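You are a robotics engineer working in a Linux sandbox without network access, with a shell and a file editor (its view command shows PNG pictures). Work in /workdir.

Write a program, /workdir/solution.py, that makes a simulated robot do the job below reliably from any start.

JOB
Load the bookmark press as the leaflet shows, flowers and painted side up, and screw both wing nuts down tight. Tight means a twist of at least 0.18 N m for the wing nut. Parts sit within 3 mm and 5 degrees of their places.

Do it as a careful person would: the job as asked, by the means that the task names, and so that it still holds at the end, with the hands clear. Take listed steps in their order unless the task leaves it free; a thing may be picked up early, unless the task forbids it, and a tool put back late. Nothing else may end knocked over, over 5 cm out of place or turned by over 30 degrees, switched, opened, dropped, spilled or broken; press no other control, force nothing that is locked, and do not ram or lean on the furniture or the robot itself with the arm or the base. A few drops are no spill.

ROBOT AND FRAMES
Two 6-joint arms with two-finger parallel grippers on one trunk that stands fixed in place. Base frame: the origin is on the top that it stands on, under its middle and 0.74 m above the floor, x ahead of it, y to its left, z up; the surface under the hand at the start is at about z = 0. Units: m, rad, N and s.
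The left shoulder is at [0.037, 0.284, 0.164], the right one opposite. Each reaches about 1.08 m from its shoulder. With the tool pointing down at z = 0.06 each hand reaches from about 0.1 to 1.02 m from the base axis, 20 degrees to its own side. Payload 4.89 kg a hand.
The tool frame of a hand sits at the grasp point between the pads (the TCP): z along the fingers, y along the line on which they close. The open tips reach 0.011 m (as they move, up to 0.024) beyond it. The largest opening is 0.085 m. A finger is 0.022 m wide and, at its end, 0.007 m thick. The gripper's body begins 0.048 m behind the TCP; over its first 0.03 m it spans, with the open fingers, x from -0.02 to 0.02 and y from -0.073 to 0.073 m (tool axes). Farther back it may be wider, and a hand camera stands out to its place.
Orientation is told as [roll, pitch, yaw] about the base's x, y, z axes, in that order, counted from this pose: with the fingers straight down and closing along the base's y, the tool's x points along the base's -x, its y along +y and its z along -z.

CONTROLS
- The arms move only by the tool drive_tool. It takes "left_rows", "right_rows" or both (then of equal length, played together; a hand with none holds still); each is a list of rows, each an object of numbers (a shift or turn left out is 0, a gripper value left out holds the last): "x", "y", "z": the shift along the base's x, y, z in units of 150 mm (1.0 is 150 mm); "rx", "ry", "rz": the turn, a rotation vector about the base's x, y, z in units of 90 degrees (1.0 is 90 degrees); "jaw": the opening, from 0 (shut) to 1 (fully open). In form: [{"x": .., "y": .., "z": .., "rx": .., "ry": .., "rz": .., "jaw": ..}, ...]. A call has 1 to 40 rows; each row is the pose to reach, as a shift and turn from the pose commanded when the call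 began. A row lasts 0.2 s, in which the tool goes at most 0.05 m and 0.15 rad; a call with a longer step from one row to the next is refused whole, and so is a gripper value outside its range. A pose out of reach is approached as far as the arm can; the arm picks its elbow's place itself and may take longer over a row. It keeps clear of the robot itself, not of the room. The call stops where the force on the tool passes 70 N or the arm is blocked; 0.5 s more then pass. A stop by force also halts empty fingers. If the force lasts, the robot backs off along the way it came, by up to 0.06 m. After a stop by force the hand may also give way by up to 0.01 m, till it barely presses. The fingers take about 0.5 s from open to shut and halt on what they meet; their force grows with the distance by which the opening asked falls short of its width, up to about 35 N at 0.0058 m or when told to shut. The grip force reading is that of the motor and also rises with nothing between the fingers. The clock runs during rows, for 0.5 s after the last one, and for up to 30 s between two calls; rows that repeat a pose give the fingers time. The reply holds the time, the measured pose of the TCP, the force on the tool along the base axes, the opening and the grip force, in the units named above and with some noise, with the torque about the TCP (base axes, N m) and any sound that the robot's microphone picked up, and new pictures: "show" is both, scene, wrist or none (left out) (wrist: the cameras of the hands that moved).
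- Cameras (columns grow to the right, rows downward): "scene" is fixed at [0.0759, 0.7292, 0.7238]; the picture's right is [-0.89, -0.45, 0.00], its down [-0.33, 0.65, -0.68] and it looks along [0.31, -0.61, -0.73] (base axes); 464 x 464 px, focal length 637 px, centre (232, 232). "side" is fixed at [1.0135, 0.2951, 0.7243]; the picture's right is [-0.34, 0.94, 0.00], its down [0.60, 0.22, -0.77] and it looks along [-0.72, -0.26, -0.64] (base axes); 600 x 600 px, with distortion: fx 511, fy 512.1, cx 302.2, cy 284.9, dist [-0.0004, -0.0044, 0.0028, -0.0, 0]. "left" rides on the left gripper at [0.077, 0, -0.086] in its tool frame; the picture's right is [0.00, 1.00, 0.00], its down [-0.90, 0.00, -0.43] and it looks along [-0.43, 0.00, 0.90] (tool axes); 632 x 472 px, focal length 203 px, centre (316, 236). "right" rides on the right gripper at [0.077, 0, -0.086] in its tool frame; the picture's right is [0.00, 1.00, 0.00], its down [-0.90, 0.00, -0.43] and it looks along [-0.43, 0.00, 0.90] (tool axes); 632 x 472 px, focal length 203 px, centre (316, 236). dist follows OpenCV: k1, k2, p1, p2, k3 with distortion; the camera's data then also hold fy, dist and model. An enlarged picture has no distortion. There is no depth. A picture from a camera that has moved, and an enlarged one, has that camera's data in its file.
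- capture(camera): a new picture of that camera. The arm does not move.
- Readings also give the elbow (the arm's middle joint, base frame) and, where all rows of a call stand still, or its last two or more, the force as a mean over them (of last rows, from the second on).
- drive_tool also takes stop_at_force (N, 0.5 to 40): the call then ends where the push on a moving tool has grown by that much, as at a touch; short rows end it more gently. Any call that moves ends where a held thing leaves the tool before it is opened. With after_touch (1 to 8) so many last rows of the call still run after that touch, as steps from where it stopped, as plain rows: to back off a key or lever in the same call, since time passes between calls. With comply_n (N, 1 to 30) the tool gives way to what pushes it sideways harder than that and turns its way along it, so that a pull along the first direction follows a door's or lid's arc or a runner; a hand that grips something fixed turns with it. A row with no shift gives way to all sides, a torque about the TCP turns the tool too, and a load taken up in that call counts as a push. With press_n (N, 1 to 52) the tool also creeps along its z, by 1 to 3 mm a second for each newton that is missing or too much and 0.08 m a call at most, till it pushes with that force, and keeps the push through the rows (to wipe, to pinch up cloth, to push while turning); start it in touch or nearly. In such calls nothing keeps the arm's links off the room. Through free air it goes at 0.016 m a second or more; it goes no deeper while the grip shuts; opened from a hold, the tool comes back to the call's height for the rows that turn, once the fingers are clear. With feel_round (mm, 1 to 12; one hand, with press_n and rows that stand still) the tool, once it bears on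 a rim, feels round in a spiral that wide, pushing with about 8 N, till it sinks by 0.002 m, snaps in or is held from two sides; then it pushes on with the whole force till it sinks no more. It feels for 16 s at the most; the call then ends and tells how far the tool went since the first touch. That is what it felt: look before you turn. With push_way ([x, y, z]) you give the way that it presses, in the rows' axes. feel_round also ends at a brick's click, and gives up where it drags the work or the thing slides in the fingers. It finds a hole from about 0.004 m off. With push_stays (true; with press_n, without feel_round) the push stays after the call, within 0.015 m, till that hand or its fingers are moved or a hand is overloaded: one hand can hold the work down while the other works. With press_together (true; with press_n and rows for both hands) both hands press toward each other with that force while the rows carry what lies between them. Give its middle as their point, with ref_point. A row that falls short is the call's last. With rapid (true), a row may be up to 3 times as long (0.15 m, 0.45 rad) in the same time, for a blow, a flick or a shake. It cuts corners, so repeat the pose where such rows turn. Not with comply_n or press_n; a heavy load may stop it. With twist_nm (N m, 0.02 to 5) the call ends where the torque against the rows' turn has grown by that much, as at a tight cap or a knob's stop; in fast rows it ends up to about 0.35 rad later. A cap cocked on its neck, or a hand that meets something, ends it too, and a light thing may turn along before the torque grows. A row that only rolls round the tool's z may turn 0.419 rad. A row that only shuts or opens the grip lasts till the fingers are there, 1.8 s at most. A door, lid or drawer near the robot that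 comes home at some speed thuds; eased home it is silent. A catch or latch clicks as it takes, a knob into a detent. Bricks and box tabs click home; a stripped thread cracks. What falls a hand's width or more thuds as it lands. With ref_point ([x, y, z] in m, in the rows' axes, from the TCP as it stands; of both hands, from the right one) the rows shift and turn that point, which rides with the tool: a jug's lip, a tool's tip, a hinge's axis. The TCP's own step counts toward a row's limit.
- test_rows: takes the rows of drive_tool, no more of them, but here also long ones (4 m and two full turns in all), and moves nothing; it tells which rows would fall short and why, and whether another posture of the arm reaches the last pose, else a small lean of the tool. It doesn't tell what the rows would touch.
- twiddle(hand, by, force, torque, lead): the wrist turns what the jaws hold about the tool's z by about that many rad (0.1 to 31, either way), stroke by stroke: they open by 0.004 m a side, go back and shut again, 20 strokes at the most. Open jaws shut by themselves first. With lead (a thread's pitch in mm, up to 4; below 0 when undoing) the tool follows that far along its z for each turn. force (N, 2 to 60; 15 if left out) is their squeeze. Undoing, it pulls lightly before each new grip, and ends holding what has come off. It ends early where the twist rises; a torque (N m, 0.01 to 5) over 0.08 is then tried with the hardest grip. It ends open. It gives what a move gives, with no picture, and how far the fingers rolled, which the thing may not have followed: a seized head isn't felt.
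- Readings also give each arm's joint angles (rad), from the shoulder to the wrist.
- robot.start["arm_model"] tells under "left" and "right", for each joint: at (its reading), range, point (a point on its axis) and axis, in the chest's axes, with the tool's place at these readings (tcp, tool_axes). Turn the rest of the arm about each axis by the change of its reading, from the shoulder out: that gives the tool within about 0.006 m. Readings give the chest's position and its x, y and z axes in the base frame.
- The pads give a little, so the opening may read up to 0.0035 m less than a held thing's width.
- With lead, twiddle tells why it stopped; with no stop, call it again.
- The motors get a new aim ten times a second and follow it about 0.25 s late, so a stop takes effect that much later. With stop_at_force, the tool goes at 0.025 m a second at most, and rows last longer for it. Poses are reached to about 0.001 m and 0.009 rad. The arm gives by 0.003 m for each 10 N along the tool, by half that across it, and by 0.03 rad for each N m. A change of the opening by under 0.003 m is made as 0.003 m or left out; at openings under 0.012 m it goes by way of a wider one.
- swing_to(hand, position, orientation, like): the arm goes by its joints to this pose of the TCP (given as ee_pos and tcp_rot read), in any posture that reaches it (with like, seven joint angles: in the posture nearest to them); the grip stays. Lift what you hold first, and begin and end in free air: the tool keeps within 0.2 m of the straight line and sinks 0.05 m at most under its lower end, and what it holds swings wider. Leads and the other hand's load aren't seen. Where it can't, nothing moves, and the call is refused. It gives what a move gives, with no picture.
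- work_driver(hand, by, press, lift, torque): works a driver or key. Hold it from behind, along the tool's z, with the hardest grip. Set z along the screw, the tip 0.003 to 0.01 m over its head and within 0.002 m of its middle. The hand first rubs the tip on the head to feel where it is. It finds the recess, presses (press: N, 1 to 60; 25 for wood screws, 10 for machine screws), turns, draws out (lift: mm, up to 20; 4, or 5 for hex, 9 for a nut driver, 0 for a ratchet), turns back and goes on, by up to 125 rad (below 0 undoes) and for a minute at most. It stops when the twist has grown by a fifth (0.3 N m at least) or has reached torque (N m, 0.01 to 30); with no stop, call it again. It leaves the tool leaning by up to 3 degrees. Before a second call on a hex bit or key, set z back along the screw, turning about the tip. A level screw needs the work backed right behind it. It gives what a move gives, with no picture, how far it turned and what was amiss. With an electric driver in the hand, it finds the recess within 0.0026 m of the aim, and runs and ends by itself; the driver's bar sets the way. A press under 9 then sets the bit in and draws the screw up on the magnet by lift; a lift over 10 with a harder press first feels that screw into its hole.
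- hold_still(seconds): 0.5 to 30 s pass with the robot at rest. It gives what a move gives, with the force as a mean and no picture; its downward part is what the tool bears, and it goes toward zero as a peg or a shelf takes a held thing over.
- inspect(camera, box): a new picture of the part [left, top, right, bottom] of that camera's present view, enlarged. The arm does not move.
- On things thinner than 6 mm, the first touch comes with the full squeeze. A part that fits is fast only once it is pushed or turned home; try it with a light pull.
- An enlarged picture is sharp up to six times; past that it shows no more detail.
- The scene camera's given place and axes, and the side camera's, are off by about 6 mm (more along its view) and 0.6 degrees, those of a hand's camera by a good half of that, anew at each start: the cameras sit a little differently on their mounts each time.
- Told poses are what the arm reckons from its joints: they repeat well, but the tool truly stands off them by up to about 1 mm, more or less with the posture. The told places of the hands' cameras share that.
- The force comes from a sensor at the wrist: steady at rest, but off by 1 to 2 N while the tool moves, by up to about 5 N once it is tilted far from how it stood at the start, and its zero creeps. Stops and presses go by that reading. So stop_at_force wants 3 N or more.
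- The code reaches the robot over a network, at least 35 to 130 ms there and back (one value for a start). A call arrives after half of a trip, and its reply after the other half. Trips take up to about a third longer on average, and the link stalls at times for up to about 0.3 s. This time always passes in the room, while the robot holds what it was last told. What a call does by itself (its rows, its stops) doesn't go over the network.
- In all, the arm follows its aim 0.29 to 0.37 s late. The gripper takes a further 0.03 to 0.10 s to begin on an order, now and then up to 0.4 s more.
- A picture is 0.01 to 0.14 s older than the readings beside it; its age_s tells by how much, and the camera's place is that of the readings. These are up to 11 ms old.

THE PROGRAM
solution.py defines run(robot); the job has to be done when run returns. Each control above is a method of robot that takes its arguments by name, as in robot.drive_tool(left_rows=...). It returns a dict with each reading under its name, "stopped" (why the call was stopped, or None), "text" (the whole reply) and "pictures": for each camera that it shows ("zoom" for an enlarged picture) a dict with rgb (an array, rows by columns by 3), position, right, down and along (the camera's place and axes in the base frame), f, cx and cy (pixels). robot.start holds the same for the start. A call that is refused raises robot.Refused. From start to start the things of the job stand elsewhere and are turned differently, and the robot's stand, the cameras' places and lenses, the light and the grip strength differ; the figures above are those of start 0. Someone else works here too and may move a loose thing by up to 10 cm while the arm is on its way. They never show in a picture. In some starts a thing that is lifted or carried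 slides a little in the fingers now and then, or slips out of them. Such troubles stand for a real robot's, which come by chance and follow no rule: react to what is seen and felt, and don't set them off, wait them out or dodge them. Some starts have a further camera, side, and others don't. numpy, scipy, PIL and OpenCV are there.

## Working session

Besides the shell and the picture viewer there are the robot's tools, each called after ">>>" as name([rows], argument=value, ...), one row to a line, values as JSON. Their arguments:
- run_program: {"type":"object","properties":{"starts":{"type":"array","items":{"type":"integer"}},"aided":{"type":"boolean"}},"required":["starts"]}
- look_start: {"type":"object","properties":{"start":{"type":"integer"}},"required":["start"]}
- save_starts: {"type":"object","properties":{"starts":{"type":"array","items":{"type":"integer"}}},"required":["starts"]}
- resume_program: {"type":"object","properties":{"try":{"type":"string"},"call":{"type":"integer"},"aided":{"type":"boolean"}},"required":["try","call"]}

Start 0 reads:
clock: 0.0
left_ee_pos: [0.522, 0.2052, 0.2928]
left_tcp_rot: [0.0, 0.0, 0.0]
left_ft_force: [0.0, 0.0, 0.0]
left_moment: [0.0, 0.0, 0.0]
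left_grip_width: 0.0852
left_grasp_force: 0.0
left_joint angles: [0.169, 0.009, 0.0, 1.702, 1.709, 1.571, 0.169]
left_elbow: [0.0619, 0.4129, 0.5888]
right_ee_pos: [0.5838, -0.2433, 0.2606]
right_tcp_rot: [0.0, 0.0, 0.0]
right_ft_force: [0.0, 0.0, 0.0]
right_moment: [0.0, 0.0, 0.0]
right_grip_width: 0.0852
right_grasp_force: 0.0
right_joint angles: [0.08, 0.126, 0.0, 1.658, 1.784, 1.571, 0.08]
right_elbow: [0.113, -0.409, 0.586]
chest position: [-0.0001, 0.0002, 0.1638]
chest axes: [[1.0, 0.0, 0.0], [0.0, 1.0, 0.0], [0.0, 0.0, 1.0]]
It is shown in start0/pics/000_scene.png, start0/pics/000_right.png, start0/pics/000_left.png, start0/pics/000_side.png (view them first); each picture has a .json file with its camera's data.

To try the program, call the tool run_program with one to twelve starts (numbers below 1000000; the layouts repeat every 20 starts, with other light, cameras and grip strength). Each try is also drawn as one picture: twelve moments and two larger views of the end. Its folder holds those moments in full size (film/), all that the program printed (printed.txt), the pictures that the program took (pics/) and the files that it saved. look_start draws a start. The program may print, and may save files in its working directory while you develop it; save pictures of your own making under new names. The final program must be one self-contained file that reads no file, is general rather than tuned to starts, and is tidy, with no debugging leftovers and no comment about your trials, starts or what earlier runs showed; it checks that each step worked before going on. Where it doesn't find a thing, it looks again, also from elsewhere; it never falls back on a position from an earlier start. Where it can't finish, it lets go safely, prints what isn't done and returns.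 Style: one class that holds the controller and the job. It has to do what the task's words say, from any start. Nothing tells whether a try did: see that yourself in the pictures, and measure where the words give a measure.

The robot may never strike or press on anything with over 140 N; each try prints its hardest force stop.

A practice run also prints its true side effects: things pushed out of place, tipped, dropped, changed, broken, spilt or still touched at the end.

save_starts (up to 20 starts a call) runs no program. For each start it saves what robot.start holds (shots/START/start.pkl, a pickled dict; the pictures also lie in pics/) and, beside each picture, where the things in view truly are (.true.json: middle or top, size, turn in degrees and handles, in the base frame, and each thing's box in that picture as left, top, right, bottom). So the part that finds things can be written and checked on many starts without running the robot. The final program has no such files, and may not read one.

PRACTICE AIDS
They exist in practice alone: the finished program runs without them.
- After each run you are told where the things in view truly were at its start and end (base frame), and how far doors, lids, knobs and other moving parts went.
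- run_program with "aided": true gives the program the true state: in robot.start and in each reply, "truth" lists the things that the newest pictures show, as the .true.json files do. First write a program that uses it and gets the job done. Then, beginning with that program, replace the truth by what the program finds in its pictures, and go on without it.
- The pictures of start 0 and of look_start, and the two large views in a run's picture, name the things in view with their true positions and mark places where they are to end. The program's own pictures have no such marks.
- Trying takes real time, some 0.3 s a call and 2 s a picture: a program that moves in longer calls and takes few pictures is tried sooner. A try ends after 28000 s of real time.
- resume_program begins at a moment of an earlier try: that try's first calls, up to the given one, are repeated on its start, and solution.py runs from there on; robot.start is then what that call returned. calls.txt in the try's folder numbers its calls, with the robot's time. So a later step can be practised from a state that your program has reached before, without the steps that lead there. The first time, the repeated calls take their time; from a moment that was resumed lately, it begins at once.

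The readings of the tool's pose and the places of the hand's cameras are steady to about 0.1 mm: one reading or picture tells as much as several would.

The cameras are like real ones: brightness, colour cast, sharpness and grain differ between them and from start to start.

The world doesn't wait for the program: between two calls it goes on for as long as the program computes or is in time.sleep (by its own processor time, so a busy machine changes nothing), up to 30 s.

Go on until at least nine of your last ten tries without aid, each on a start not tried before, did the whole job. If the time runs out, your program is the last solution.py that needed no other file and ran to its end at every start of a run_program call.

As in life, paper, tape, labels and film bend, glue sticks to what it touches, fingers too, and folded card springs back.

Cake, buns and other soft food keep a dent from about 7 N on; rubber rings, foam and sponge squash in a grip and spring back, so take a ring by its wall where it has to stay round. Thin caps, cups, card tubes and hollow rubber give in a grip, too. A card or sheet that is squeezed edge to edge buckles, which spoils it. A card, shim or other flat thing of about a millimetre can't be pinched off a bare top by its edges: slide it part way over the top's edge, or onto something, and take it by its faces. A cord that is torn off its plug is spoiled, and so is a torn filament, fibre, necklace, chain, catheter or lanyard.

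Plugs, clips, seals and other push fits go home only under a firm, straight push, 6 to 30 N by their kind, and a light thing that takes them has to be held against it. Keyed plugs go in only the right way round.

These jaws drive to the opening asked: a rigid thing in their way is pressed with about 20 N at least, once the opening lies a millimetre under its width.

```bash
cd /workdir; ls -laR . | head -50; cat start0/pics/*.json; nproc; free -g; python3 -c "import cv2, scipy, numpy; print(cv2.__version__, scipy.__version__, numpy.__version__)"
```

```text
.:
total 16
drwxr-xr-x  4 agent agent 4096 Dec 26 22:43 .
drwxr-xr-x 22 root  root  4096 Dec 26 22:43 ..
drwxr-xr-x  2 agent agent 4096 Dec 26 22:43 pics
drwxr-xr-x  3 agent agent 4096 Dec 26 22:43 start0

./pics:
total 8
drwxr-xr-x 2 agent agent 4096 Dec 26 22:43 .
drwxr-xr-x 4 agent agent 4096 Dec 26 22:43 ..

./start0:
total 12
drwxr-xr-x 3 agent agent 4096 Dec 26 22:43 .
drwxr-xr-x 4 agent agent 4096 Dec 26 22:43 ..
drwxr-xr-x 2 agent agent 4096 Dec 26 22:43 pics

./start0/pics:
total 1804
drwxr-xr-x 2 agent agent   4096 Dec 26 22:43 .
drwxr-xr-x 3 agent agent   4096 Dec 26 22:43 ..
-rw-r--r-- 1 agent agent    197 Jan  1  1970 000_left.json
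-rw-r--r-- 1 agent agent 481443 Jan  1  1970 000_left.png
-rw-r--r-- 1 agent agent    197 Jan  1  1970 000_right.json
-rw-r--r-- 1 agent agent 423187 Jan  1  1970 000_right.png
-rw-r--r-- 1 agent agent    198 Jan  1  1970 000_scene.json
-rw-r--r-- 1 agent agent 338798 Jan  1  1970 000_scene.png
-rw-r--r-- 1 agent agent    275 Jan  1  1970 000_side.json
-rw-r--r-- 1 agent agent 572452 Jan  1  1970 000_side.png
{"position": [0.4448, 0.2049, 0.3785], "right": [-0.0003, 1.0, -0.0006], "down": [0.9032, 0.0005, 0.4292], "along": [0.4292, -0.0005, -0.9032], "f": 203.2, "cx": 316.0, "cy": 236.0, "age_s": 0.046}{"position": [0.5066, -0.2426, 0.3471], "right": [-0.0002, 1.0, -0.0001], "down": [0.9032, 0.0002, 0.4292], "along": [0.4292, 0.0001, -0.9032], "f": 203.2, "cx": 316.0, "cy": 236.0, "age_s": 0.022}{"position": [0.0759, 0.7292, 0.7238], "right": [-0.8923, -0.4515, 0.0], "down": [-0.329, 0.6502, -0.6848], "along": [0.3092, -0.6111, -0.7287], "f": 636.7, "cx": 232.0, "cy": 232.0, "age_s": 0.091}{"position": [1.0135, 0.2951, 0.7243], "right": [-0.3422, 0.9396, 0.0], "down": [0.6031, 0.2196, -0.7669], "along": [-0.7206, -0.2624, -0.6418], "f": 511.0, "cx": 302.2, "cy": 284.9, "fy": 512.1, "dist": [-0.0004, -0.0044, 0.0028, -0.0, 0], "model": "radial", "age_s": 0.042}2
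               total        used        free      shared  buff/cache   available
Mem:               3           0           3           0           0           3
Swap:              0           0           0
4.12.0 1.16.1 2.3.5
```

View /workdir/start0/pics/000_scene.png

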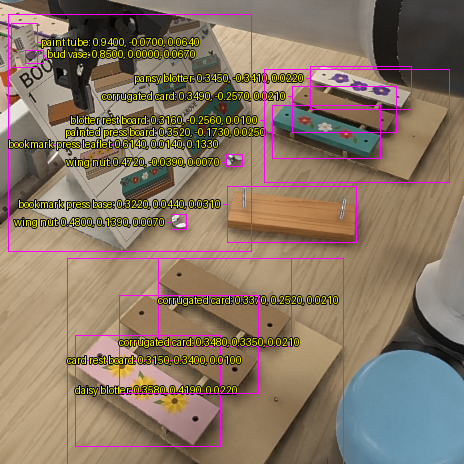

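View /workdir/start0/pics/000_side.png

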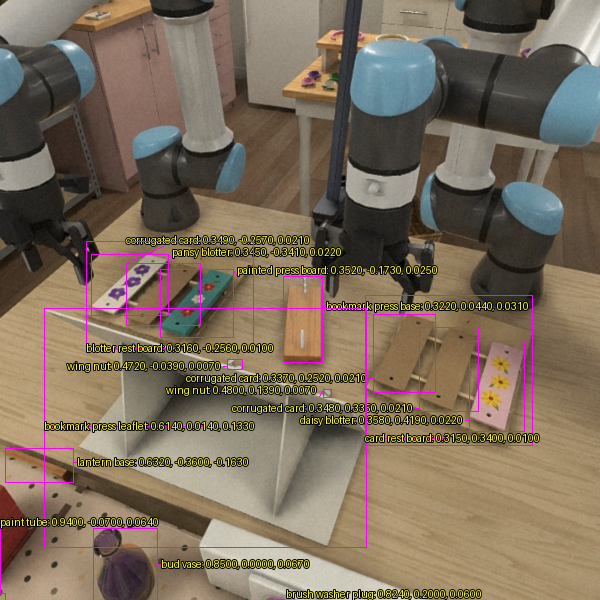

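View /workdir/start0/pics/000_left.png

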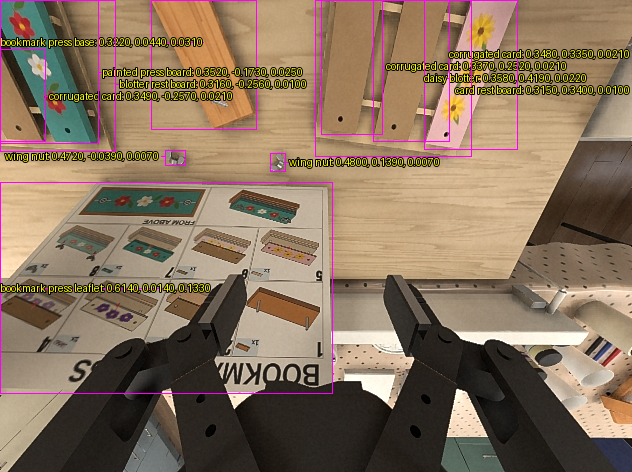

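View /workdir/start0/pics/000_right.png

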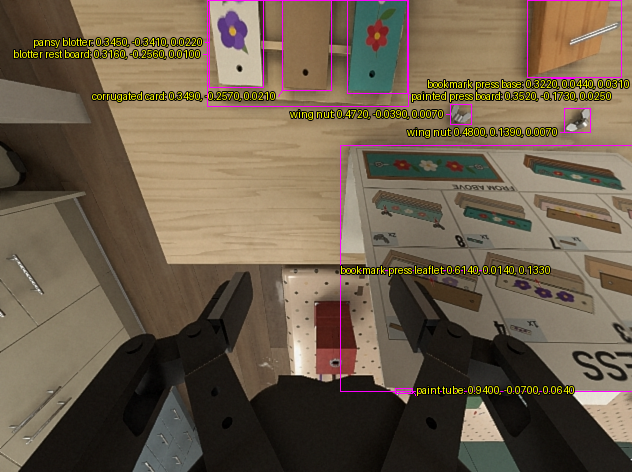

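>>> save_starts(starts=[0,1,2,3,4,5,6,7,8,9,10,11,12,13,14,15,16,17,18,19])

```text
shots/0: start.pkl, pics/000_scene.true.json, pics/000_right.true.json, pics/000_left.true.json, pics/000_side.true.json
shots/1: start.pkl, pics/000_scene.true.json, pics/000_right.true.json, pics/000_left.true.json, pics/000_side.true.json
shots/2: start.pkl, pics/000_scene.true.json, pics/000_right.true.json, pics/000_left.true.json, pics/000_side.true.json
shots/3: start.pkl, pics/000_scene.true.json, pics/000_right.true.json, pics/000_left.true.json, pics/000_side.true.json
shots/4: start.pkl, pics/000_scene.true.json, pics/000_right.true.json, pics/000_left.true.json, pics/000_side.true.json
shots/5: start.pkl, pics/000_scene.true.json, pics/000_right.true.json, pics/000_left.true.json, pics/000_side.true.json
shots/6: start.pkl, pics/000_scene.true.json, pics/000_right.true.json, pics/000_left.true.json, pics/000_side.true.json
shots/7: start.pkl, pics/000_scene.true.json, pics/000_right.true.json, pics/000_left.true.json, pics/000_side.true.json
shots/8: start.pkl, pics/000_scene.true.json, pics/000_right.true.json, pics/000_left.true.json, pics/000_side.true.json
shots/9: start.pkl, pics/000_scene.true.json, pics/000_right.true.json, pics/000_left.true.json, pics/000_side.true.json
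shots/10: start.pkl, pics/000_scene.true.json, pics/000_right.true.json, pics/000_left.true.json, pics/000_side.true.json
shots/11: start.pkl, pics/000_scene.true.json, pics/000_right.true.json, pics/000_left.true.json, pics/000_side.true.json
shots/12: start.pkl, pics/000_scene.true.json, pics/000_right.true.json, pics/000_left.true.json, pics/000_side.true.json
shots/13: start.pkl, pics/000_scene.true.json, pics/000_right.true.json, pics/000_left.true.json, pics/000_side.true.json
shots/14: start.pkl, pics/000_scene.true.json, pics/000_right.true.json, pics/000_left.true.json, pics/000_side.true.json
shots/15: start.pkl, pics/000_scene.true.json, pics/000_right.true.json, pics/000_left.true.json, pics/000_side.true.json
shots/16: start.pkl, pics/000_scene.true.json, pics/000_right.true.json, pics/000_left.true.json, pics/000_side.true.json
shots/17: start.pkl, pics/000_scene.true.json, pics/000_right.true.json, pics/000_left.true.json, pics/000_side.true.json
shots/18: start.pkl, pics/000_scene.true.json, pics/000_right.true.json, pics/000_left.true.json, pics/000_side.true.json
shots/19: start.pkl, pics/000_scene.true.json, pics/000_right.true.json, pics/000_left.true.json, pics/000_side.true.json
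```

```bash
cd /workdir; ls shots/0 shots/0/pics; cat shots/0/pics/000_scene.true.json; echo; python3 -c "
import pickle
d=pickle.load(open('shots/0/start.pkl','rb'))
for k,v in d.items():
    if k=='pictures':
        for c,p in v.items(): print(c,{a:(b if a!='rgb' else b.shape) for a,b in p.items()})
    else: print(k,repr(v))
"
```

```text
shots/0:
pics
start.pkl

shots/0/pics:
000_left.json
000_left.png
000_left.true.json
000_right.json
000_right.png
000_right.true.json
000_scene.json
000_scene.png
000_scene.true.json
000_side.json
000_side.png
000_side.true.json
{"time_s": 0.0, "things": [{"name": "bookmark press base", "centre": [0.322, 0.044, 0.031], "size": [0.2, 0.07, 0.063], "yaw": 18.0, "tilt": 0, "foot_top_z": [0.0, 0.063], "box": [227, 186, 356, 242]}, {"name": "corrugated card", "centre": [0.337, 0.252, 0.021], "size": [0.19, 0.056, 0.004], "yaw": -7.0, "tilt": 0, "foot_top_z": [0.019, 0.023], "box": [158, 258, 291, 346]}, {"name": "pansy blotter", "centre": [0.345, -0.341, 0.022], "size": [0.19, 0.056, 0.005], "yaw": -2.0, "tilt": 0, "foot_top_z": [0.019, 0.024], "box": [310, 66, 411, 109]}, {"name": "corrugated card", "centre": [0.349, -0.257, 0.021], "size": [0.19, 0.056, 0.004], "yaw": -2.0, "tilt": 0, "foot_top_z": [0.019, 0.023], "box": [292, 86, 396, 132]}, {"name": "daisy blotter", "centre": [0.358, 0.419, 0.022], "size": [0.19, 0.056, 0.005], "yaw": -7.0, "tilt": 0, "foot_top_z": [0.019, 0.024], "box": [75, 335, 220, 446]}, {"name": "corrugated card", "centre": [0.348, 0.335, 0.021], "size": [0.19, 0.056, 0.004], "yaw": -7.0, "tilt": 0, "foot_top_z": [0.019, 0.023], "box": [119, 295, 258, 393]}, {"name": "painted press board", "centre": [0.352, -0.173, 0.025], "size": [0.19, 0.056, 0.012], "yaw": -2.0, "tilt": 0, "foot_top_z": [0.019, 0.031], "box":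 [272, 105, 380, 158]}, {"name": "wing nut", "centre": [0.48, 0.139, 0.007], "size": [0.032, 0.014, 0.018], "yaw": -33.0, "tilt": 90, "foot_top_z": [0.0, 0.014], "box": [171, 214, 186, 229]}, {"name": "wing nut", "centre": [0.472, -0.039, 0.007], "size": [0.032, 0.014, 0.018], "yaw": -117.0, "tilt": 90, "foot_top_z": [0.0, 0.014], "box": [226, 154, 242, 166]}, {"name": "bookmark press leaflet", "centre": [0.614, 0.014, 0.133], "size": [0.42, 0.193, 0.265], "yaw": -91.0, "tilt": 0, "foot_top_z": [0.0, 0.265], "box": [8, 14, 251, 251]}, {"name": "blotter rest board", "centre": [0.316, -0.256, 0.01], "size": [0.24, 0.28, 0.019], "yaw": -92.0, "tilt": 0, "foot_top_z": [0.0, 0.019], "box": [264, 69, 449, 182]}, {"name": "card rest board", "centre": [0.315, 0.34, 0.01], "size": [0.24, 0.28, 0.019], "yaw": -97.0, "tilt": 0, "foot_top_z": [0.0, 0.019], "box": [67, 258, 343, 464]}, {"name": "brush washer plug", "centre": [0.824, 0.2, 0.06], "size": [0.036, 0.04, 0.043], "yaw": 90.0, "tilt": 90, "foot_top_z": [0.04, 0.08]}, {"name": "bud vase", "centre": [0.85, 0.0, 0.067], "size": [0.068, 0.068, 0.133], "yaw": 0.0, "tilt": 0, "foot_top_z": [0.0, 0.133], "box": [25, 50, 43, 63]}, {"name": "lantern base", "centre": [0.632, -0.36, -0.163], "size": [0.136, 0.138, 0.024], "yaw": -90.0, "tilt": 0, "foot_top_z": [-0.175, -0.151]}, {"name": "paint tube", "centre": [0.94, -0.07, 0.064], "size": [0.05, 0.033, 0.128], "yaw": 80.0, "tilt": 0, "foot_top_z": [0.0, 0.128], "box": [11, 23, 37, 67]}]}
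stopped None
text 'clock: 0.0\nleft_ee_pos: [0.522, 0.2052, 0.2928]\nleft_tcp_rot: [0.0, 0.0, 0.0]\nleft_ft_force: [0.0, 0.0, 0.0]\nleft_moment: [0.0, 0.0, 0.0]\nleft_grip_width: 0.0852\nleft_grasp_force: 0.0\nleft_joint angles: [0.169, 0.009, 0.0, 1.702, 1.709, 1.571, 0.169]\nleft_elbow: [0.0619, 0.4129, 0.5888]\nright_ee_pos: [0.5838, -0.2433, 0.2606]\nright_tcp_rot: [0.0, 0.0, 0.0]\nright_ft_force: [0.0, 0.0, 0.0]\nright_moment: [0.0, 0.0, 0.0]\nright_grip_width: 0.0852\nright_grasp_force: 0.0\nright_joint angles: [0.08, 0.126, 0.0, 1.658, 1.784, 1.571, 0.08]\nright_elbow: [0.113, -0.409, 0.586]\nchest position: [-0.0001, 0.0002, 0.1638]\nchest axes: [[1.0, 0.0, 0.0], [0.0, 1.0, 0.0], [0.0, 0.0, 1.0]]'
clock 0.0
left_ee_pos [0.522, 0.2052, 0.2928]
left_tcp_rot [0.0, 0.0, 0.0]
left_ft_force [0.0, 0.0, 0.0]
left_moment [0.0, 0.0, 0.0]
left_grip_width 0.0852
left_grasp_force 0.0
left_joint angles [0.169, 0.009, 0.0, 1.702, 1.709, 1.571, 0.169]
left_elbow [0.0619, 0.4129, 0.5888]
right_ee_pos [0.5838, -0.2433, 0.2606]
right_tcp_rot [0.0, 0.0, 0.0]
right_ft_force [0.0, 0.0, 0.0]
right_moment [0.0, 0.0, 0.0]
right_grip_width 0.0852
right_grasp_force 0.0
right_joint angles [0.08, 0.126, 0.0, 1.658, 1.784, 1.571, 0.08]
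right_elbow [0.113, -0.409, 0.586]
chest position [-0.0001, 0.0002, 0.1638]
chest axes [[1.0, 0.0, 0.0], [0.0, 1.0, 0.0], [0.0, 0.0, 1.0]]
scene {'position': array([0.0759, 0.7292, 0.7238]), 'right': array([-0.8923, -0.4515,  0.    ]), 'down': array([-0.329 ,  0.6502, -0.6848]), 'along': array([ 0.3092, -0.6111, -0.7287]), 'f': 636.7, 'cx': 232.0, 'cy': 232.0, 'age_s': 0.091, 'rgb': (464, 464, 3)}
right {'position': array([ 0.5066, -0.2426,  0.3471]), 'right': array([-2.e-04,  1.e+00, -1.e-04]), 'down': array([9.032e-01, 2.000e-04, 4.292e-01]), 'along': array([ 4.292e-01,  1.000e-04, -9.032e-01]), 'f': 203.2, 'cx': 316.0, 'cy': 236.0, 'age_s': 0.022, 'rgb': (472, 632, 3)}
left {'position': array([0.4448, 0.2049, 0.3785]), 'right': array([-3.e-04,  1.e+00, -6.e-04]), 'down': array([9.032e-01, 5.000e-04, 4.292e-01]), 'along': array([ 4.292e-01, -5.000e-04, -9.032e-01]), 'f': 203.2, 'cx': 316.0, 'cy': 236.0, 'age_s': 0.046, 'rgb': (472, 632, 3)}
side {'position': array([1.0135, 0.2951, 0.7243]), 'right': array([-0.3422,  0.9396,  0.    ]), 'down': array([ 0.6031,  0.2196, -0.7669]), 'along': array([-0.7206, -0.2624, -0.6418]), 'f': 511.0, 'cx': 302.2, 'cy': 284.9, 'fy': 512.1, 'dist': array([-0.0004, -0.0044,  0.0028, -0.    ,  0.    ]), 'model': 'radial', 'age_s': 0.042, 'rgb': (600, 600, 3)}
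arm_model {'left': {'at': [0.16895, 0.00803, 0.0, 1.701, 1.70903, 1.57062, 0.16895], 'range': [[-2.96706, 2.96706], [-1.65806, 1.95477], [0.0, 0.0], [0.03491, 2.86234], [-1.15192, 4.76475], [-2.96706, 2.96706], [-3.05433, 3.05433]], 'point': [[0.06, 0.42, 0.0], [0.0368, 0.284, 0.0], [0.0368, 0.284, 0.0], [0.0622, 0.4125, 0.425], [0.4449, 0.3473, 0.371], [0.4236, 0.2221, 0.371], [0.5221, 0.2053, 0.271]], 'axis': [[0.0, 0.0, -1.0], [0.1681, 0.9858, 0.0], [0.0, 0.0, 0.0], [0.1681, 0.9858, 0.0], [-0.1681, -0.9858, 0.0], [0.9858, -0.1681, -0.0001], [0.0001, 0.0001, 1.0]], 'slides': [False, False, False, False, False, False, False], 'tcp': [0.5221, 0.2052, 0.1289], 'tool_axes': [[-1.0, -0.0001, 0.0001], [-0.0001, 1.0, -0.0001], [-0.0001, -0.0001, -1.0]]}, 'right': {'at': [0.08063, 0.12566, 0.0, 1.65859, 1.78425, 1.5708, 0.08063], 'range': [[-2.96706, 2.96706], [-1.65806, 1.95477], [0.0, 0.0], [0.03491, 2.86234], [-1.15192, 4.76475], [-2.96706, 2.96706], [-3.05433, 3.05433]], 'point': [[0.06, -0.42, 0.0], [0.0489, -0.2824, 0.0], [0.0489, -0.2824, 0.0], [0.1125, -0.4087, 0.4217], [0.4944, -0.3779, 0.3386], [0.4842, -0.2513, 0.3386], [0.5838, -0.2433, 0.2386]], 'axis': [[0.0, 0.0, 1.0], [-0.0805, 0.9968, 0.0], [0.0, 0.0, 0.0], [-0.0805, 0.9968, 0.0], [0.0805, -0.9968, 0.0], [-0.9968, -0.0805, 0.0], [0.0, -0.0001, -1.0]], 'slides': [False, False, False, False, False, False, False], 'tcp': [0.5838, -0.2433, 0.0966], 'tool_axes': [[-1.0, 0.0001, 0.0], [0.0001, 1.0, -0.0001], [0.0, -0.0001, -1.0]]}}
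```

```bash
cd /workdir; cat > truth.py <<'E'
import json,glob,pickle,sys
def things(s):
    seen={}
    for f in sorted(glob.glob(f'shots/{s}/pics/*.true.json')):
        for t in json.load(open(f))['things']:
            seen[(t['name'],tuple(t['centre']))]=t
    return list(seen.values())
if __name__=='__main__':
  for s in range(20):
    d=pickle.load(open(f'shots/{s}/start.pkl','rb'))
    print('---',s,list(d['pictures']),d['left_ee_pos'],d['right_ee_pos'],d['chest position'], d['pictures']['scene']['position'], d['pictures']['left']['f'],d['pictures']['left']['rgb'].shape)
    for t in sorted(things(s),key=lambda t:t['name']):
        if any(k in t['name'] for k in ['press','card','blotter','nut']):
            print('  ',t['name'],t['centre'],t['size'],t['yaw'],t['tilt'])
E
python3 truth.py
```

```text
--- 0 ['scene', 'right', 'left', 'side'] [0.522, 0.2052, 0.2928] [0.5838, -0.2433, 0.2606] [-0.0001, 0.0002, 0.1638] [0.0759 0.7292 0.7238] 203.2 (472, 632, 3)
   blotter rest board [0.316, -0.256, 0.01] [0.24, 0.28, 0.019] -92.0 0
   bookmark press base [0.322, 0.044, 0.031] [0.2, 0.07, 0.063] 18.0 0
   bookmark press leaflet [0.614, 0.014, 0.133] [0.42, 0.193, 0.265] -91.0 0
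   card rest board [0.315, 0.34, 0.01] [0.24, 0.28, 0.019] -97.0 0
   corrugated card [0.337, 0.252, 0.021] [0.19, 0.056, 0.004] -7.0 0
   corrugated card [0.349, -0.257, 0.021] [0.19, 0.056, 0.004] -2.0 0
   corrugated card [0.348, 0.335, 0.021] [0.19, 0.056, 0.004] -7.0 0
   daisy blotter [0.358, 0.419, 0.022] [0.19, 0.056, 0.005] -7.0 0
   painted press board [0.352, -0.173, 0.025] [0.19, 0.056, 0.012] -2.0 0
   pansy blotter [0.345, -0.341, 0.022] [0.19, 0.056, 0.005] -2.0 0
   wing nut [0.48, 0.139, 0.007] [0.032, 0.014, 0.018] -33.0 90
   wing nut [0.472, -0.039, 0.007] [0.032, 0.014, 0.018] -117.0 90
--- 1 ['scene', 'right', 'left', 'side'] [0.5045, 0.2454, 0.2438] [0.6792, -0.3303, 0.247] [0.0002, -0.0001, 0.1639] [0.0257 0.7957 0.6485] 203.2 (472, 632, 3)
   bookmark press base [0.302, 0.061, 0.031] [0.2, 0.07, 0.063] -112.0 0
   bookmark press leaflet [0.563, 0.036, 0.133] [0.42, 0.193, 0.265] -88.0 0
   card rest board [0.281, 0.359, 0.01] [0.24, 0.28, 0.019] -90.0 0
   corrugated card [0.313, 0.275, 0.021] [0.19, 0.056, 0.004] 0.0 0
   corrugated card [0.329, -0.254, 0.021] [0.19, 0.056, 0.004] 4.0 0
   corrugated card [0.314, 0.359, 0.021] [0.19, 0.056, 0.004] 0.0 0
   daisy blotter [0.314, 0.443, 0.022] [0.19, 0.056, 0.005] 0.0 0
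   painted press board [0.324, -0.17, 0.025] [0.19, 0.056, 0.012] 4.0 0
   pansy blotter [0.334, -0.338, 0.022] [0.19, 0.056, 0.005] 4.0 0
   wing nut [0.102, 0.225, 0.007] [0.032, 0.014, 0.018] -131.0 90
   wing nut [0.37, -0.081, 0.007] [0.032, 0.014, 0.018] 98.0 90
--- 2 ['scene', 'right', 'left', 'side'] [0.6056, 0.2282, 0.3202] [0.5356, -0.3025, 0.2651] [-0.0, -0.0001, 0.1641] [ 0.1047 -0.4204  0.906 ] 203.2 (472, 632, 3)
   blotter rest board [0.355, -0.235, 0.01] [0.24, 0.28, 0.019] -90.0 0
   bookmark press base [0.371, 0.034, 0.031] [0.2, 0.07, 0.063] 104.0 0
   bookmark press leaflet [0.608, 0.044, 0.133] [0.42, 0.193, 0.265] -90.0 0
   corrugated card [0.349, 0.265, 0.021] [0.19, 0.056, 0.004] -1.0 0
   corrugated card [0.388, -0.235, 0.021] [0.19, 0.056, 0.004] 0.0 0
   corrugated card [0.351, 0.349, 0.021] [0.19, 0.056, 0.004] -1.0 0
   daisy blotter [0.353, 0.433, 0.022] [0.19, 0.056, 0.005] -1.0 0
   painted press board [0.388, -0.151, 0.025] [0.19, 0.056, 0.012] 0.0 0
   pansy blotter [0.388, -0.319, 0.022] [0.19, 0.056, 0.005] 0.0 0
   wing nut [0.396, 0.192, 0.007] [0.032, 0.014, 0.018] -10.0 90
   wing nut [0.193, -0.153, 0.007] [0.032, 0.014, 0.018] -105.0 90
--- 3 ['scene', 'right', 'left', 'side'] [0.5276, 0.1904, 0.3286] [0.485, -0.2818, 0.3333] [0.0, -0.0001, 0.1637] [0.9172 0.3025 0.7936] 203.2 (472, 632, 3)
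   blotter rest board [0.325, -0.233, 0.01] [0.24, 0.28, 0.019] -75.0 0
   bookmark press base [0.352, 0.046, 0.031] [0.2, 0.07, 0.063] 134.0 0
   bookmark press leaflet [0.61, 0.073, 0.133] [0.42, 0.193, 0.265] -89.0 0
   card rest board [0.303, 0.335, 0.01] [0.24, 0.28, 0.019] -90.0 0
   corrugated card [0.337, 0.251, 0.021] [0.19, 0.056, 0.004] 0.0 0
   corrugated card [0.357, -0.224, 0.021] [0.19, 0.056, 0.004] 15.0 0
   corrugated card [0.336, 0.335, 0.021] [0.19, 0.056, 0.004] 0.0 0
   daisy blotter [0.336, 0.419, 0.022] [0.19, 0.056, 0.005] 0.0 0
   painted press board [0.335, -0.143, 0.025] [0.19, 0.056, 0.012] 15.0 0
   pansy blotter [0.379, -0.305, 0.022] [0.19, 0.056, 0.005] 15.0 0
   wing nut [0.171, 0.272, 0.016] [0.032, 0.014, 0.018] -18.0 90
   wing nut [0.162, -0.167, 0.016] [0.032, 0.014, 0.018] -58.0 90
--- 4 ['scene', 'right', 'left', 'side'] [0.5375, 0.1611, 0.3507] [0.6726, -0.3615, 0.2864] [0.0001, 0.0, 0.164] [0.2771 0.7521 0.7977] 203.2 (472, 632, 3)
   blotter rest board [0.346, -0.232, 0.01] [0.24, 0.28, 0.019] -93.0 0
   bookmark press base [0.368, 0.092, 0.031] [0.2, 0.07, 0.063] -54.0 0
   bookmark press leaflet [0.607, 0.05, 0.133] [0.42, 0.193, 0.265] -90.0 0
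   card rest board [0.355, 0.335, 0.01] [0.24, 0.28, 0.019] -90.0 0
   corrugated card [0.388, 0.251, 0.021] [0.19, 0.056, 0.004] 0.0 0
   corrugated card [0.378, -0.234, 0.021] [0.19, 0.056, 0.004] -3.0 0
   corrugated card [0.388, 0.335, 0.021] [0.19, 0.056, 0.004] 0.0 0
   daisy blotter [0.388, 0.419, 0.022] [0.19, 0.056, 0.005] 0.0 0
   painted press board [0.384, -0.15, 0.025] [0.19, 0.056, 0.012] -3.0 0
   pansy blotter [0.373, -0.318, 0.022] [0.19, 0.056, 0.005] -3.0 0
   wing nut [0.171, 0.224, 0.007] [0.032, 0.014, 0.018] 10.0 90
   wing nut [0.163, -0.176, 0.007] [0.032, 0.014, 0.018] -170.0 90
--- 5 ['scene', 'right', 'left', 'side'] [0.5334, 0.1737, 0.2993] [0.5009, -0.2519, 0.3356] [0.0001, 0.0002, 0.164] [0.0876 0.8076 0.7029] 203.2 (472, 632, 3)
   blotter rest board [0.336, -0.246, 0.01] [0.24, 0.28, 0.019] -86.0 0
   bookmark press base [0.29, 0.061, 0.031] [0.2, 0.07, 0.063] 159.0 0
   bookmark press leaflet [0.616, 0.008, 0.133] [0.42, 0.193, 0.265] -91.0 0
   card rest board [0.325, 0.313, 0.01] [0.24, 0.28, 0.019] -81.0 0
   corrugated card [0.371, 0.235, 0.021] [0.19, 0.056, 0.004] 9.0 0
   corrugated card [0.369, -0.243, 0.021] [0.19, 0.056, 0.004] 4.0 0
   corrugated card [0.358, 0.318, 0.021] [0.19, 0.056, 0.004] 9.0 0
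   daisy blotter [0.344, 0.401, 0.022] [0.19, 0.056, 0.005] 9.0 0
   painted press board [0.362, -0.159, 0.025] [0.19, 0.056, 0.012] 4.0 0
   pansy blotter [0.375, -0.327, 0.022] [0.19, 0.056, 0.005] 4.0 0
   wing nut [0.384, 0.487, 0.007] [0.032, 0.014, 0.018] 83.0 90
   wing nut [0.219, -0.128, 0.011] [0.032, 0.014, 0.018] 8.0 55
--- 6 ['scene', 'right', 'left', 'side'] [0.5603, 0.0313, 0.3156] [0.4704, -0.486, 0.3375] [0.0001, -0.0001, 0.1639] [ 0.8225 -0.5663  0.7657] 203.2 (472, 632, 3)
   blotter rest board [0.305, -0.335, 0.01] [0.24, 0.28, 0.019] -90.0 0
   bookmark press base [0.324, -0.051, 0.031] [0.2, 0.07, 0.063] 126.0 0
   bookmark press leaflet [0.569, -0.049, 0.133] [0.42, 0.193, 0.265] -91.0 0
   corrugated card [0.313, 0.173, 0.021] [0.19, 0.056, 0.004] 1.0 0
   corrugated card [0.338, -0.335, 0.021] [0.19, 0.056, 0.004] 0.0 0
   corrugated card [0.312, 0.257, 0.021] [0.19, 0.056, 0.004] 1.0 0
   daisy blotter [0.311, 0.341, 0.022] [0.19, 0.056, 0.005] 1.0 0
   painted press board [0.338, -0.251, 0.025] [0.19, 0.056, 0.012] 0.0 0
   pansy blotter [0.338, -0.419, 0.022] [0.19, 0.056, 0.005] 0.0 0
   wing nut [0.182, 0.004, 0.007] [0.032, 0.014, 0.018] -53.0 90
   wing nut [0.142, -0.227, 0.007] [0.032, 0.014, 0.018] -46.0 90
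--- 7 ['scene', 'right', 'left', 'side'] [0.6416, 0.0852, 0.2772] [0.5702, -0.519, 0.3249] [-0.0, 0.0001, 0.164] [ 1.0283 -0.4645  1.2335] 203.2 (472, 632, 3)
   bookmark press base [0.32, -0.042, 0.031] [0.2, 0.07, 0.063] 108.0 0
   bookmark press leaflet [0.607, -0.07, 0.133] [0.42, 0.193, 0.265] -89.0 0
   corrugated card [0.375, 0.163, 0.021] [0.19, 0.056, 0.004] -2.0 0
   corrugated card [0.367, -0.337, 0.021] [0.19, 0.056, 0.004] -1.0 0
   corrugated card [0.378, 0.247, 0.021] [0.19, 0.056, 0.004] -2.0 0
   daisy blotter [0.381, 0.331, 0.022] [0.19, 0.056, 0.005] -2.0 0
   painted press board [0.369, -0.253, 0.025] [0.19, 0.056, 0.012] -1.0 0
   pansy blotter [0.366, -0.421, 0.022] [0.19, 0.056, 0.005] -1.0 0
   wing nut [0.24, 0.141, 0.015] [0.032, 0.014, 0.018] 166.0 118
   wing nut [0.315, -0.179, 0.007] [0.032, 0.014, 0.018] -7.0 90
--- 8 ['scene', 'right', 'left', 'side'] [0.4731, -0.039, 0.2572] [0.167, -0.8071, 0.3346] [-0.0001, 0.0001, 0.164] [ 1.1357 -0.1081  1.2527] 203.2 (472, 632, 3)
   bookmark press base [0.261, -0.128, 0.031] [0.2, 0.07, 0.063] -155.0 0
   bookmark press leaflet [0.568, -0.1, 0.133] [0.42, 0.193, 0.265] -91.0 0
   card rest board [0.291, 0.184, 0.01] [0.24, 0.28, 0.019] -84.0 0
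   corrugated card [0.332, 0.104, 0.021] [0.19, 0.056, 0.004] 6.0 0
   corrugated card [0.325, -0.397, 0.021] [0.19, 0.056, 0.004] -6.0 0
   corrugated card [0.324, 0.187, 0.021] [0.19, 0.056, 0.004] 6.0 0
   daisy blotter [0.316, 0.271, 0.022] [0.19, 0.056, 0.005] 6.0 0
   painted press board [0.333, -0.313, 0.025] [0.19, 0.056, 0.012] -6.0 0
   pansy blotter [0.317, -0.481, 0.022] [0.19, 0.056, 0.005] -6.0 0
   wing nut [0.361, 0.004, 0.007] [0.032, 0.014, 0.018] -10.0 90
   wing nut [0.196, -0.42, 0.016] [0.032, 0.014, 0.018] -82.0 90
--- 9 ['scene', 'right', 'left', 'side'] [0.3842, -0.0584, 0.3372] [0.4176, -0.4729, 0.293] [0.0, 0.0, 0.164] [ 0.7496 -0.5789  0.7808] 203.2 (472, 632, 3)
   blotter rest board [0.305, -0.335, 0.01] [0.24, 0.28, 0.019] -90.0 0
   bookmark press base [0.27, -0.071, 0.031] [0.2, 0.07, 0.063] -2.0 0
   bookmark press leaflet [0.557, -0.05, 0.133] [0.42, 0.193, 0.265] -90.0 0
   corrugated card [0.33, 0.154, 0.021] [0.19, 0.056, 0.004] 2.0 0
   corrugated card [0.338, -0.335, 0.021] [0.19, 0.056, 0.004] 0.0 0
   corrugated card [0.327, 0.238, 0.021] [0.19, 0.056, 0.004] 2.0 0
   daisy blotter [0.325, 0.322, 0.022] [0.19, 0.056, 0.005] 2.0 0
   painted press board [0.338, -0.251, 0.025] [0.19, 0.056, 0.012] 0.0 0
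   pansy blotter [0.338, -0.419, 0.022] [0.19, 0.056, 0.005] 0.0 0
   wing nut [0.115, 0.159, 0.007] [0.032, 0.014, 0.018] 87.0 90
   wing nut [0.386, -0.481, 0.007] [0.032, 0.014, 0.018] -144.0 90
--- 10 ['scene', 'right', 'left', 'side'] [0.5929, 0.2602, 0.3392] [0.6176, -0.2953, 0.3112] [0.0, 0.0001, 0.1642] [1.0517 0.4898 1.1427] 203.2 (472, 632, 3)
   blotter rest board [0.345, -0.222, 0.01] [0.24, 0.28, 0.019] -87.0 0
   bookmark press base [0.354, 0.027, 0.031] [0.2, 0.07, 0.063] -56.0 0
   bookmark press leaflet [0.612, 0.075, 0.133] [0.42, 0.193, 0.265] -89.0 0
   corrugated card [0.316, 0.258, 0.021] [0.19, 0.056, 0.004] -11.0 0
   corrugated card [0.378, -0.22, 0.021] [0.19, 0.056, 0.004] 3.0 0
   corrugated card [0.333, 0.34, 0.021] [0.19, 0.056, 0.004] -11.0 0
   daisy blotter [0.349, 0.423, 0.022] [0.19, 0.056, 0.005] -11.0 0
   painted press board [0.373, -0.136, 0.025] [0.19, 0.056, 0.012] 3.0 0
   pansy blotter [0.383, -0.304, 0.022] [0.19, 0.056, 0.005] 3.0 0
   wing nut [0.266, 0.159, 0.007] [0.032, 0.014, 0.018] -109.0 90
   wing nut [0.164, -0.162, 0.007] [0.032, 0.014, 0.018] 48.0 90
--- 11 ['scene', 'right', 'left', 'side'] [0.4744, 0.0208, 0.2918] [0.5255, -0.3491, 0.3394] [-0.0002, -0.0, 0.1641] [0.0278 0.6999 0.6568] 203.2 (472, 632, 3)
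   blotter rest board [0.328, -0.276, 0.01] [0.24, 0.28, 0.019] -79.0 0
   bookmark press base [0.329, -0.005, 0.031] [0.2, 0.07, 0.063] -142.0 0
   bookmark press leaflet [0.607, 0.0, 0.133] [0.42, 0.193, 0.265] -90.0 0
   card rest board [0.299, 0.278, 0.01] [0.24, 0.28, 0.019] -92.0 0
   corrugated card [0.328, 0.192, 0.021] [0.19, 0.056, 0.004] -2.0 0
   corrugated card [0.36, -0.27, 0.021] [0.19, 0.056, 0.004] 11.0 0
   corrugated card [0.332, 0.276, 0.021] [0.19, 0.056, 0.004] -2.0 0
   daisy blotter [0.335, 0.36, 0.022] [0.19, 0.056, 0.005] -2.0 0
   painted press board [0.345, -0.188, 0.025] [0.19, 0.056, 0.012] 11.0 0
   pansy blotter [0.376, -0.353, 0.022] [0.19, 0.056, 0.005] 11.0 0
   wing nut [0.461, 0.115, 0.007] [0.032, 0.014, 0.018] -151.0 90
   wing nut [0.231, -0.36, 0.016] [0.032, 0.014, 0.018] 126.0 90
--- 12 ['scene', 'right', 'left', 'side'] [0.633, 0.1769, 0.2951] [0.6173, -0.2792, 0.2542] [0.0001, -0.0001, 0.164] [ 0.0853 -0.6761  0.6472] 203.2 (472, 632, 3)
   blotter rest board [0.355, -0.235, 0.01] [0.24, 0.28, 0.019] -90.0 0
   bookmark press base [0.363, 0.03, 0.031] [0.2, 0.07, 0.063] -86.0 0
   bookmark press leaflet [0.609, 0.078, 0.133] [0.42, 0.193, 0.265] -89.0 0
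   corrugated card [0.347, 0.245, 0.021] [0.19, 0.056, 0.004] 12.0 0
   corrugated card [0.388, -0.235, 0.021] [0.19, 0.056, 0.004] 0.0 0
   corrugated card [0.329, 0.327, 0.021] [0.19, 0.056, 0.004] 12.0 0
   daisy blotter [0.312, 0.409, 0.022] [0.19, 0.056, 0.005] 12.0 0
   painted press board [0.388, -0.151, 0.025] [0.19, 0.056, 0.012] 0.0 0
   pansy blotter [0.388, -0.319, 0.022] [0.19, 0.056, 0.005] 0.0 0
   wing nut [0.256, 0.118, 0.007] [0.032, 0.014, 0.018] 113.0 90
   wing nut [0.194, -0.157, 0.007] [0.032, 0.014, 0.018] 83.0 90
--- 13 ['scene', 'right', 'left', 'side'] [0.5421, 0.1451, 0.2509] [0.5523, -0.3332, 0.3302] [0.0, 0.0, 0.1637] [0.0501 0.7281 0.744 ] 203.2 (472, 632, 3)
   blotter rest board [0.303, -0.249, 0.01] [0.24, 0.28, 0.019] -70.0 0
   bookmark press base [0.332, 0.079, 0.031] [0.2, 0.07, 0.063] -82.0 0
   bookmark press leaflet [0.611, 0.044, 0.133] [0.42, 0.193, 0.265] -90.0 0
   card rest board [0.344, 0.344, 0.01] [0.24, 0.28, 0.019] -91.0 0
   corrugated card [0.376, 0.26, 0.021] [0.19, 0.056, 0.004] -1.0 0
   corrugated card [0.334, -0.238, 0.021] [0.19, 0.056, 0.004] 20.0 0
   corrugated card [0.377, 0.344, 0.021] [0.19, 0.056, 0.004] -1.0 0
   daisy blotter [0.378, 0.428, 0.022] [0.19, 0.056, 0.005] -1.0 0
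   painted press board [0.306, -0.159, 0.025] [0.19, 0.056, 0.012] 20.0 0
   pansy blotter [0.363, -0.317, 0.022] [0.19, 0.056, 0.005] 20.0 0
   wing nut [0.172, 0.196, 0.007] [0.032, 0.014, 0.018] 88.0 90
   wing nut [0.239, -0.349, 0.016] [0.032, 0.014, 0.018] 21.0 90
--- 14 ['scene', 'right', 'left', 'side'] [0.5508, 0.1073, 0.2654] [0.5761, -0.4839, 0.323] [-0.0, -0.0002, 0.1639] [1.3772 0.0207 0.9773] 203.2 (472, 632, 3)
   bookmark press base [0.275, -0.003, 0.031] [0.2, 0.07, 0.063] 23.0 0
   bookmark press leaflet [0.565, -0.002, 0.133] [0.42, 0.193, 0.265] -92.0 0
   card rest board [0.296, 0.287, 0.01] [0.24, 0.28, 0.019] -94.0 0
   corrugated card [0.323, 0.201, 0.021] [0.19, 0.056, 0.004] -4.0 0
   corrugated card [0.321, -0.304, 0.021] [0.19, 0.056, 0.004] 5.0 0
   corrugated card [0.329, 0.285, 0.021] [0.19, 0.056, 0.004] -4.0 0
   daisy blotter [0.335, 0.369, 0.022] [0.19, 0.056, 0.005] -4.0 0
   painted press board [0.314, -0.22, 0.025] [0.19, 0.056, 0.012] 5.0 0
   pansy blotter [0.329, -0.387, 0.022] [0.19, 0.056, 0.005] 5.0 0
   wing nut [0.195, 0.397, 0.016] [0.032, 0.014, 0.018] 29.0 90
   wing nut [0.119, -0.14, 0.007] [0.032, 0.014, 0.018] 66.0 90
--- 15 ['scene', 'right', 'left', 'side'] [0.538, 0.1592, 0.3525] [0.593, -0.3837, 0.3261] [-0.0002, -0.0001, 0.164] [ 1.0255 -0.2447  0.7892] 203.2 (472, 632, 3)
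   blotter rest board [0.329, -0.238, 0.01] [0.24, 0.28, 0.019] -86.0 0
   bookmark press base [0.273, 0.019, 0.031] [0.2, 0.07, 0.063] 37.0 0
   bookmark press leaflet [0.597, 0.019, 0.133] [0.42, 0.193, 0.265] -91.0 0
   card rest board [0.335, 0.33, 0.01] [0.24, 0.28, 0.019] -88.0 0
   corrugated card [0.371, 0.247, 0.021] [0.19, 0.056, 0.004] 2.0 0
   corrugated card [0.362, -0.235, 0.021] [0.19, 0.056, 0.004] 4.0 0
   corrugated card [0.368, 0.331, 0.021] [0.19, 0.056, 0.004] 2.0 0
   daisy blotter [0.365, 0.415, 0.022] [0.19, 0.056, 0.005] 2.0 0
   painted press board [0.357, -0.152, 0.025] [0.19, 0.056, 0.012] 4.0 0
   pansy blotter [0.368, -0.319, 0.022] [0.19, 0.056, 0.005] 4.0 0
   wing nut [0.423, 0.473, 0.007] [0.032, 0.014, 0.018] -22.0 90
   wing nut [0.213, -0.34, 0.016] [0.032, 0.014, 0.018] -10.0 90
--- 16 ['scene', 'right', 'left', 'side'] [0.61, 0.4432, 0.2752] [0.5389, -0.1562, 0.3092] [-0.0001, 0.0001, 0.1641] [0.8183 0.3036 0.9162] 203.2 (472, 632, 3)
   blotter rest board [0.272, -0.189, 0.01] [0.24, 0.28, 0.019] -76.0 0
   bookmark press base [0.294, 0.111, 0.031] [0.2, 0.07, 0.063] 143.0 0
   bookmark press leaflet [0.567, 0.098, 0.133] [0.42, 0.193, 0.265] -91.0 0
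   corrugated card [0.305, 0.299, 0.021] [0.19, 0.056, 0.004] -4.0 0
   corrugated card [0.305, -0.181, 0.021] [0.19, 0.056, 0.004] 14.0 0
   corrugated card [0.311, 0.383, 0.021] [0.19, 0.056, 0.004] -4.0 0
   daisy blotter [0.318, 0.467, 0.022] [0.19, 0.056, 0.005] -4.0 0
   painted press board [0.285, -0.1, 0.025] [0.19, 0.056, 0.012] 14.0 0
   pansy blotter [0.324, -0.263, 0.022] [0.19, 0.056, 0.005] 14.0 0
   wing nut [0.168, 0.342, 0.016] [0.032, 0.014, 0.018] -74.0 90
   wing nut [0.111, -0.112, 0.016] [0.032, 0.014, 0.018] -52.0 90
--- 17 ['scene', 'right', 'left', 'side'] [0.5009, 0.2534, 0.3491] [0.541, -0.1482, 0.3134] [-0.0001, 0.0001, 0.164] [0.997  0.165  0.7556] 203.2 (472, 632, 3)
   blotter rest board [0.296, -0.222, 0.01] [0.24, 0.28, 0.019] -94.0 0
   bookmark press base [0.355, 0.067, 0.031] [0.2, 0.07, 0.063] -75.0 0
   bookmark press leaflet [0.609, 0.025, 0.133] [0.42, 0.193, 0.265] -91.0 0
   card rest board [0.312, 0.354, 0.01] [0.24, 0.28, 0.019] -87.0 0
   corrugated card [0.349, 0.272, 0.021] [0.19, 0.056, 0.004] 3.0 0
   corrugated card [0.329, -0.224, 0.021] [0.19, 0.056, 0.004] -4.0 0
   corrugated card [0.345, 0.356, 0.021] [0.19, 0.056, 0.004] 3.0 0
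   daisy blotter [0.34, 0.44, 0.022] [0.19, 0.056, 0.005] 3.0 0
   painted press board [0.335, -0.14, 0.025] [0.19, 0.056, 0.012] -4.0 0
   pansy blotter [0.323, -0.308, 0.022] [0.19, 0.056, 0.005] -4.0 0
   wing nut [0.246, 0.078, 0.007] [0.032, 0.014, 0.018] 12.0 90
   wing nut [0.164, -0.041, 0.007] [0.032, 0.014, 0.018] 6.0 90
--- 18 ['scene', 'right', 'left', 'side'] [0.548, 0.1191, 0.3188] [0.4992, -0.4308, 0.2712] [0.0001, -0.0002, 0.1639] [ 1.1813 -0.4555  0.9671] 203.2 (472, 632, 3)
   blotter rest board [0.305, -0.285, 0.01] [0.24, 0.28, 0.019] -90.0 0
   bookmark press base [0.317, 0.001, 0.031] [0.2, 0.07, 0.063] 125.0 0
   bookmark press leaflet [0.565, -0.04, 0.133] [0.42, 0.193, 0.265] -91.0 0
   card rest board [0.268, 0.262, 0.01] [0.24, 0.28, 0.019] -85.0 0
   corrugated card [0.309, 0.182, 0.021] [0.19, 0.056, 0.004] 5.0 0
   corrugated card [0.338, -0.285, 0.021] [0.19, 0.056, 0.004] 0.0 0
   corrugated card [0.301, 0.265, 0.021] [0.19, 0.056, 0.004] 5.0 0
   daisy blotter [0.293, 0.349, 0.022] [0.19, 0.056, 0.005] 5.0 0
   painted press board [0.338, -0.201, 0.025] [0.19, 0.056, 0.012] 0.0 0
   pansy blotter [0.338, -0.369, 0.022] [0.19, 0.056, 0.005] 0.0 0
   wing nut [0.12, 0.19, 0.007] [0.032, 0.014, 0.018] 161.0 90
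   wing nut [0.115, -0.17, 0.007] [0.032, 0.014, 0.018] 121.0 90
--- 19 ['scene', 'right', 'left', 'side'] [0.561, 0.0051, 0.2468] [0.5354, -0.5634, 0.3265] [0.0, -0.0, 0.164] [ 1.2634 -0.4453  1.0519] 203.2 (472, 632, 3)
   bookmark press base [0.339, -0.045, 0.031] [0.2, 0.07, 0.063] -64.0 0
   bookmark press leaflet [0.609, -0.011, 0.133] [0.42, 0.193, 0.265] -91.0 0
   card rest board [0.34, 0.252, 0.01] [0.24, 0.28, 0.019] -89.0 0
   corrugated card [0.374, 0.168, 0.021] [0.19, 0.056, 0.004] 1.0 0
   corrugated card [0.385, -0.346, 0.021] [0.19, 0.056, 0.004] -1.0 0
   corrugated card [0.373, 0.252, 0.021] [0.19, 0.056, 0.004] 1.0 0
   daisy blotter [0.372, 0.336, 0.022] [0.19, 0.056, 0.005] 1.0 0
   painted press board [0.386, -0.262, 0.025] [0.19, 0.056, 0.012] -1.0 0
   pansy blotter [0.384, -0.43, 0.022] [0.19, 0.056, 0.005] -1.0 0
   wing nut [0.181, 0.081, 0.007] [0.032, 0.014, 0.018] 163.0 90
   wing nut [0.374, -0.514, 0.007] [0.032, 0.014, 0.018] 86.0 90
```

```bash
cd /workdir; cat > mont.py <<'E'
import cv2,sys,numpy as np
def mont(files,out,cols=3,h=None,scale=1):
    ims=[cv2.imread(f) if isinstance(f,str) else f for f in files]
    if h: ims=[cv2.resize(i,(int(i.shape[1]*h/i.shape[0]),h),interpolation=cv2.INTER_AREA if h<i.shape[0] else cv2.INTER_CUBIC) for i in ims]
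    H=max(i.shape[0] for i in ims);W=max(i.shape[1] for i in ims)
    rows=(len(ims)+cols-1)//cols
    M=np.zeros((rows*H,cols*W,3),np.uint8)
    for k,i in enumerate(ims):
        M[k//cols*H:k//cols*H+i.shape[0],k%cols*W:k%cols*W+i.shape[1]]=i
    cv2.imwrite(out,M)
if __name__=='__main__':
    mont(sys.argv[4:],sys.argv[1],int(sys.argv[2]),int(sys.argv[3]) or None)
E
mkdir -p v; python3 mont.py v/a.png 4 440 shots/{1,2,3,5,7,8,9,12,14,16,17,19}/pics/000_scene.png
```

```text
(no output)
```

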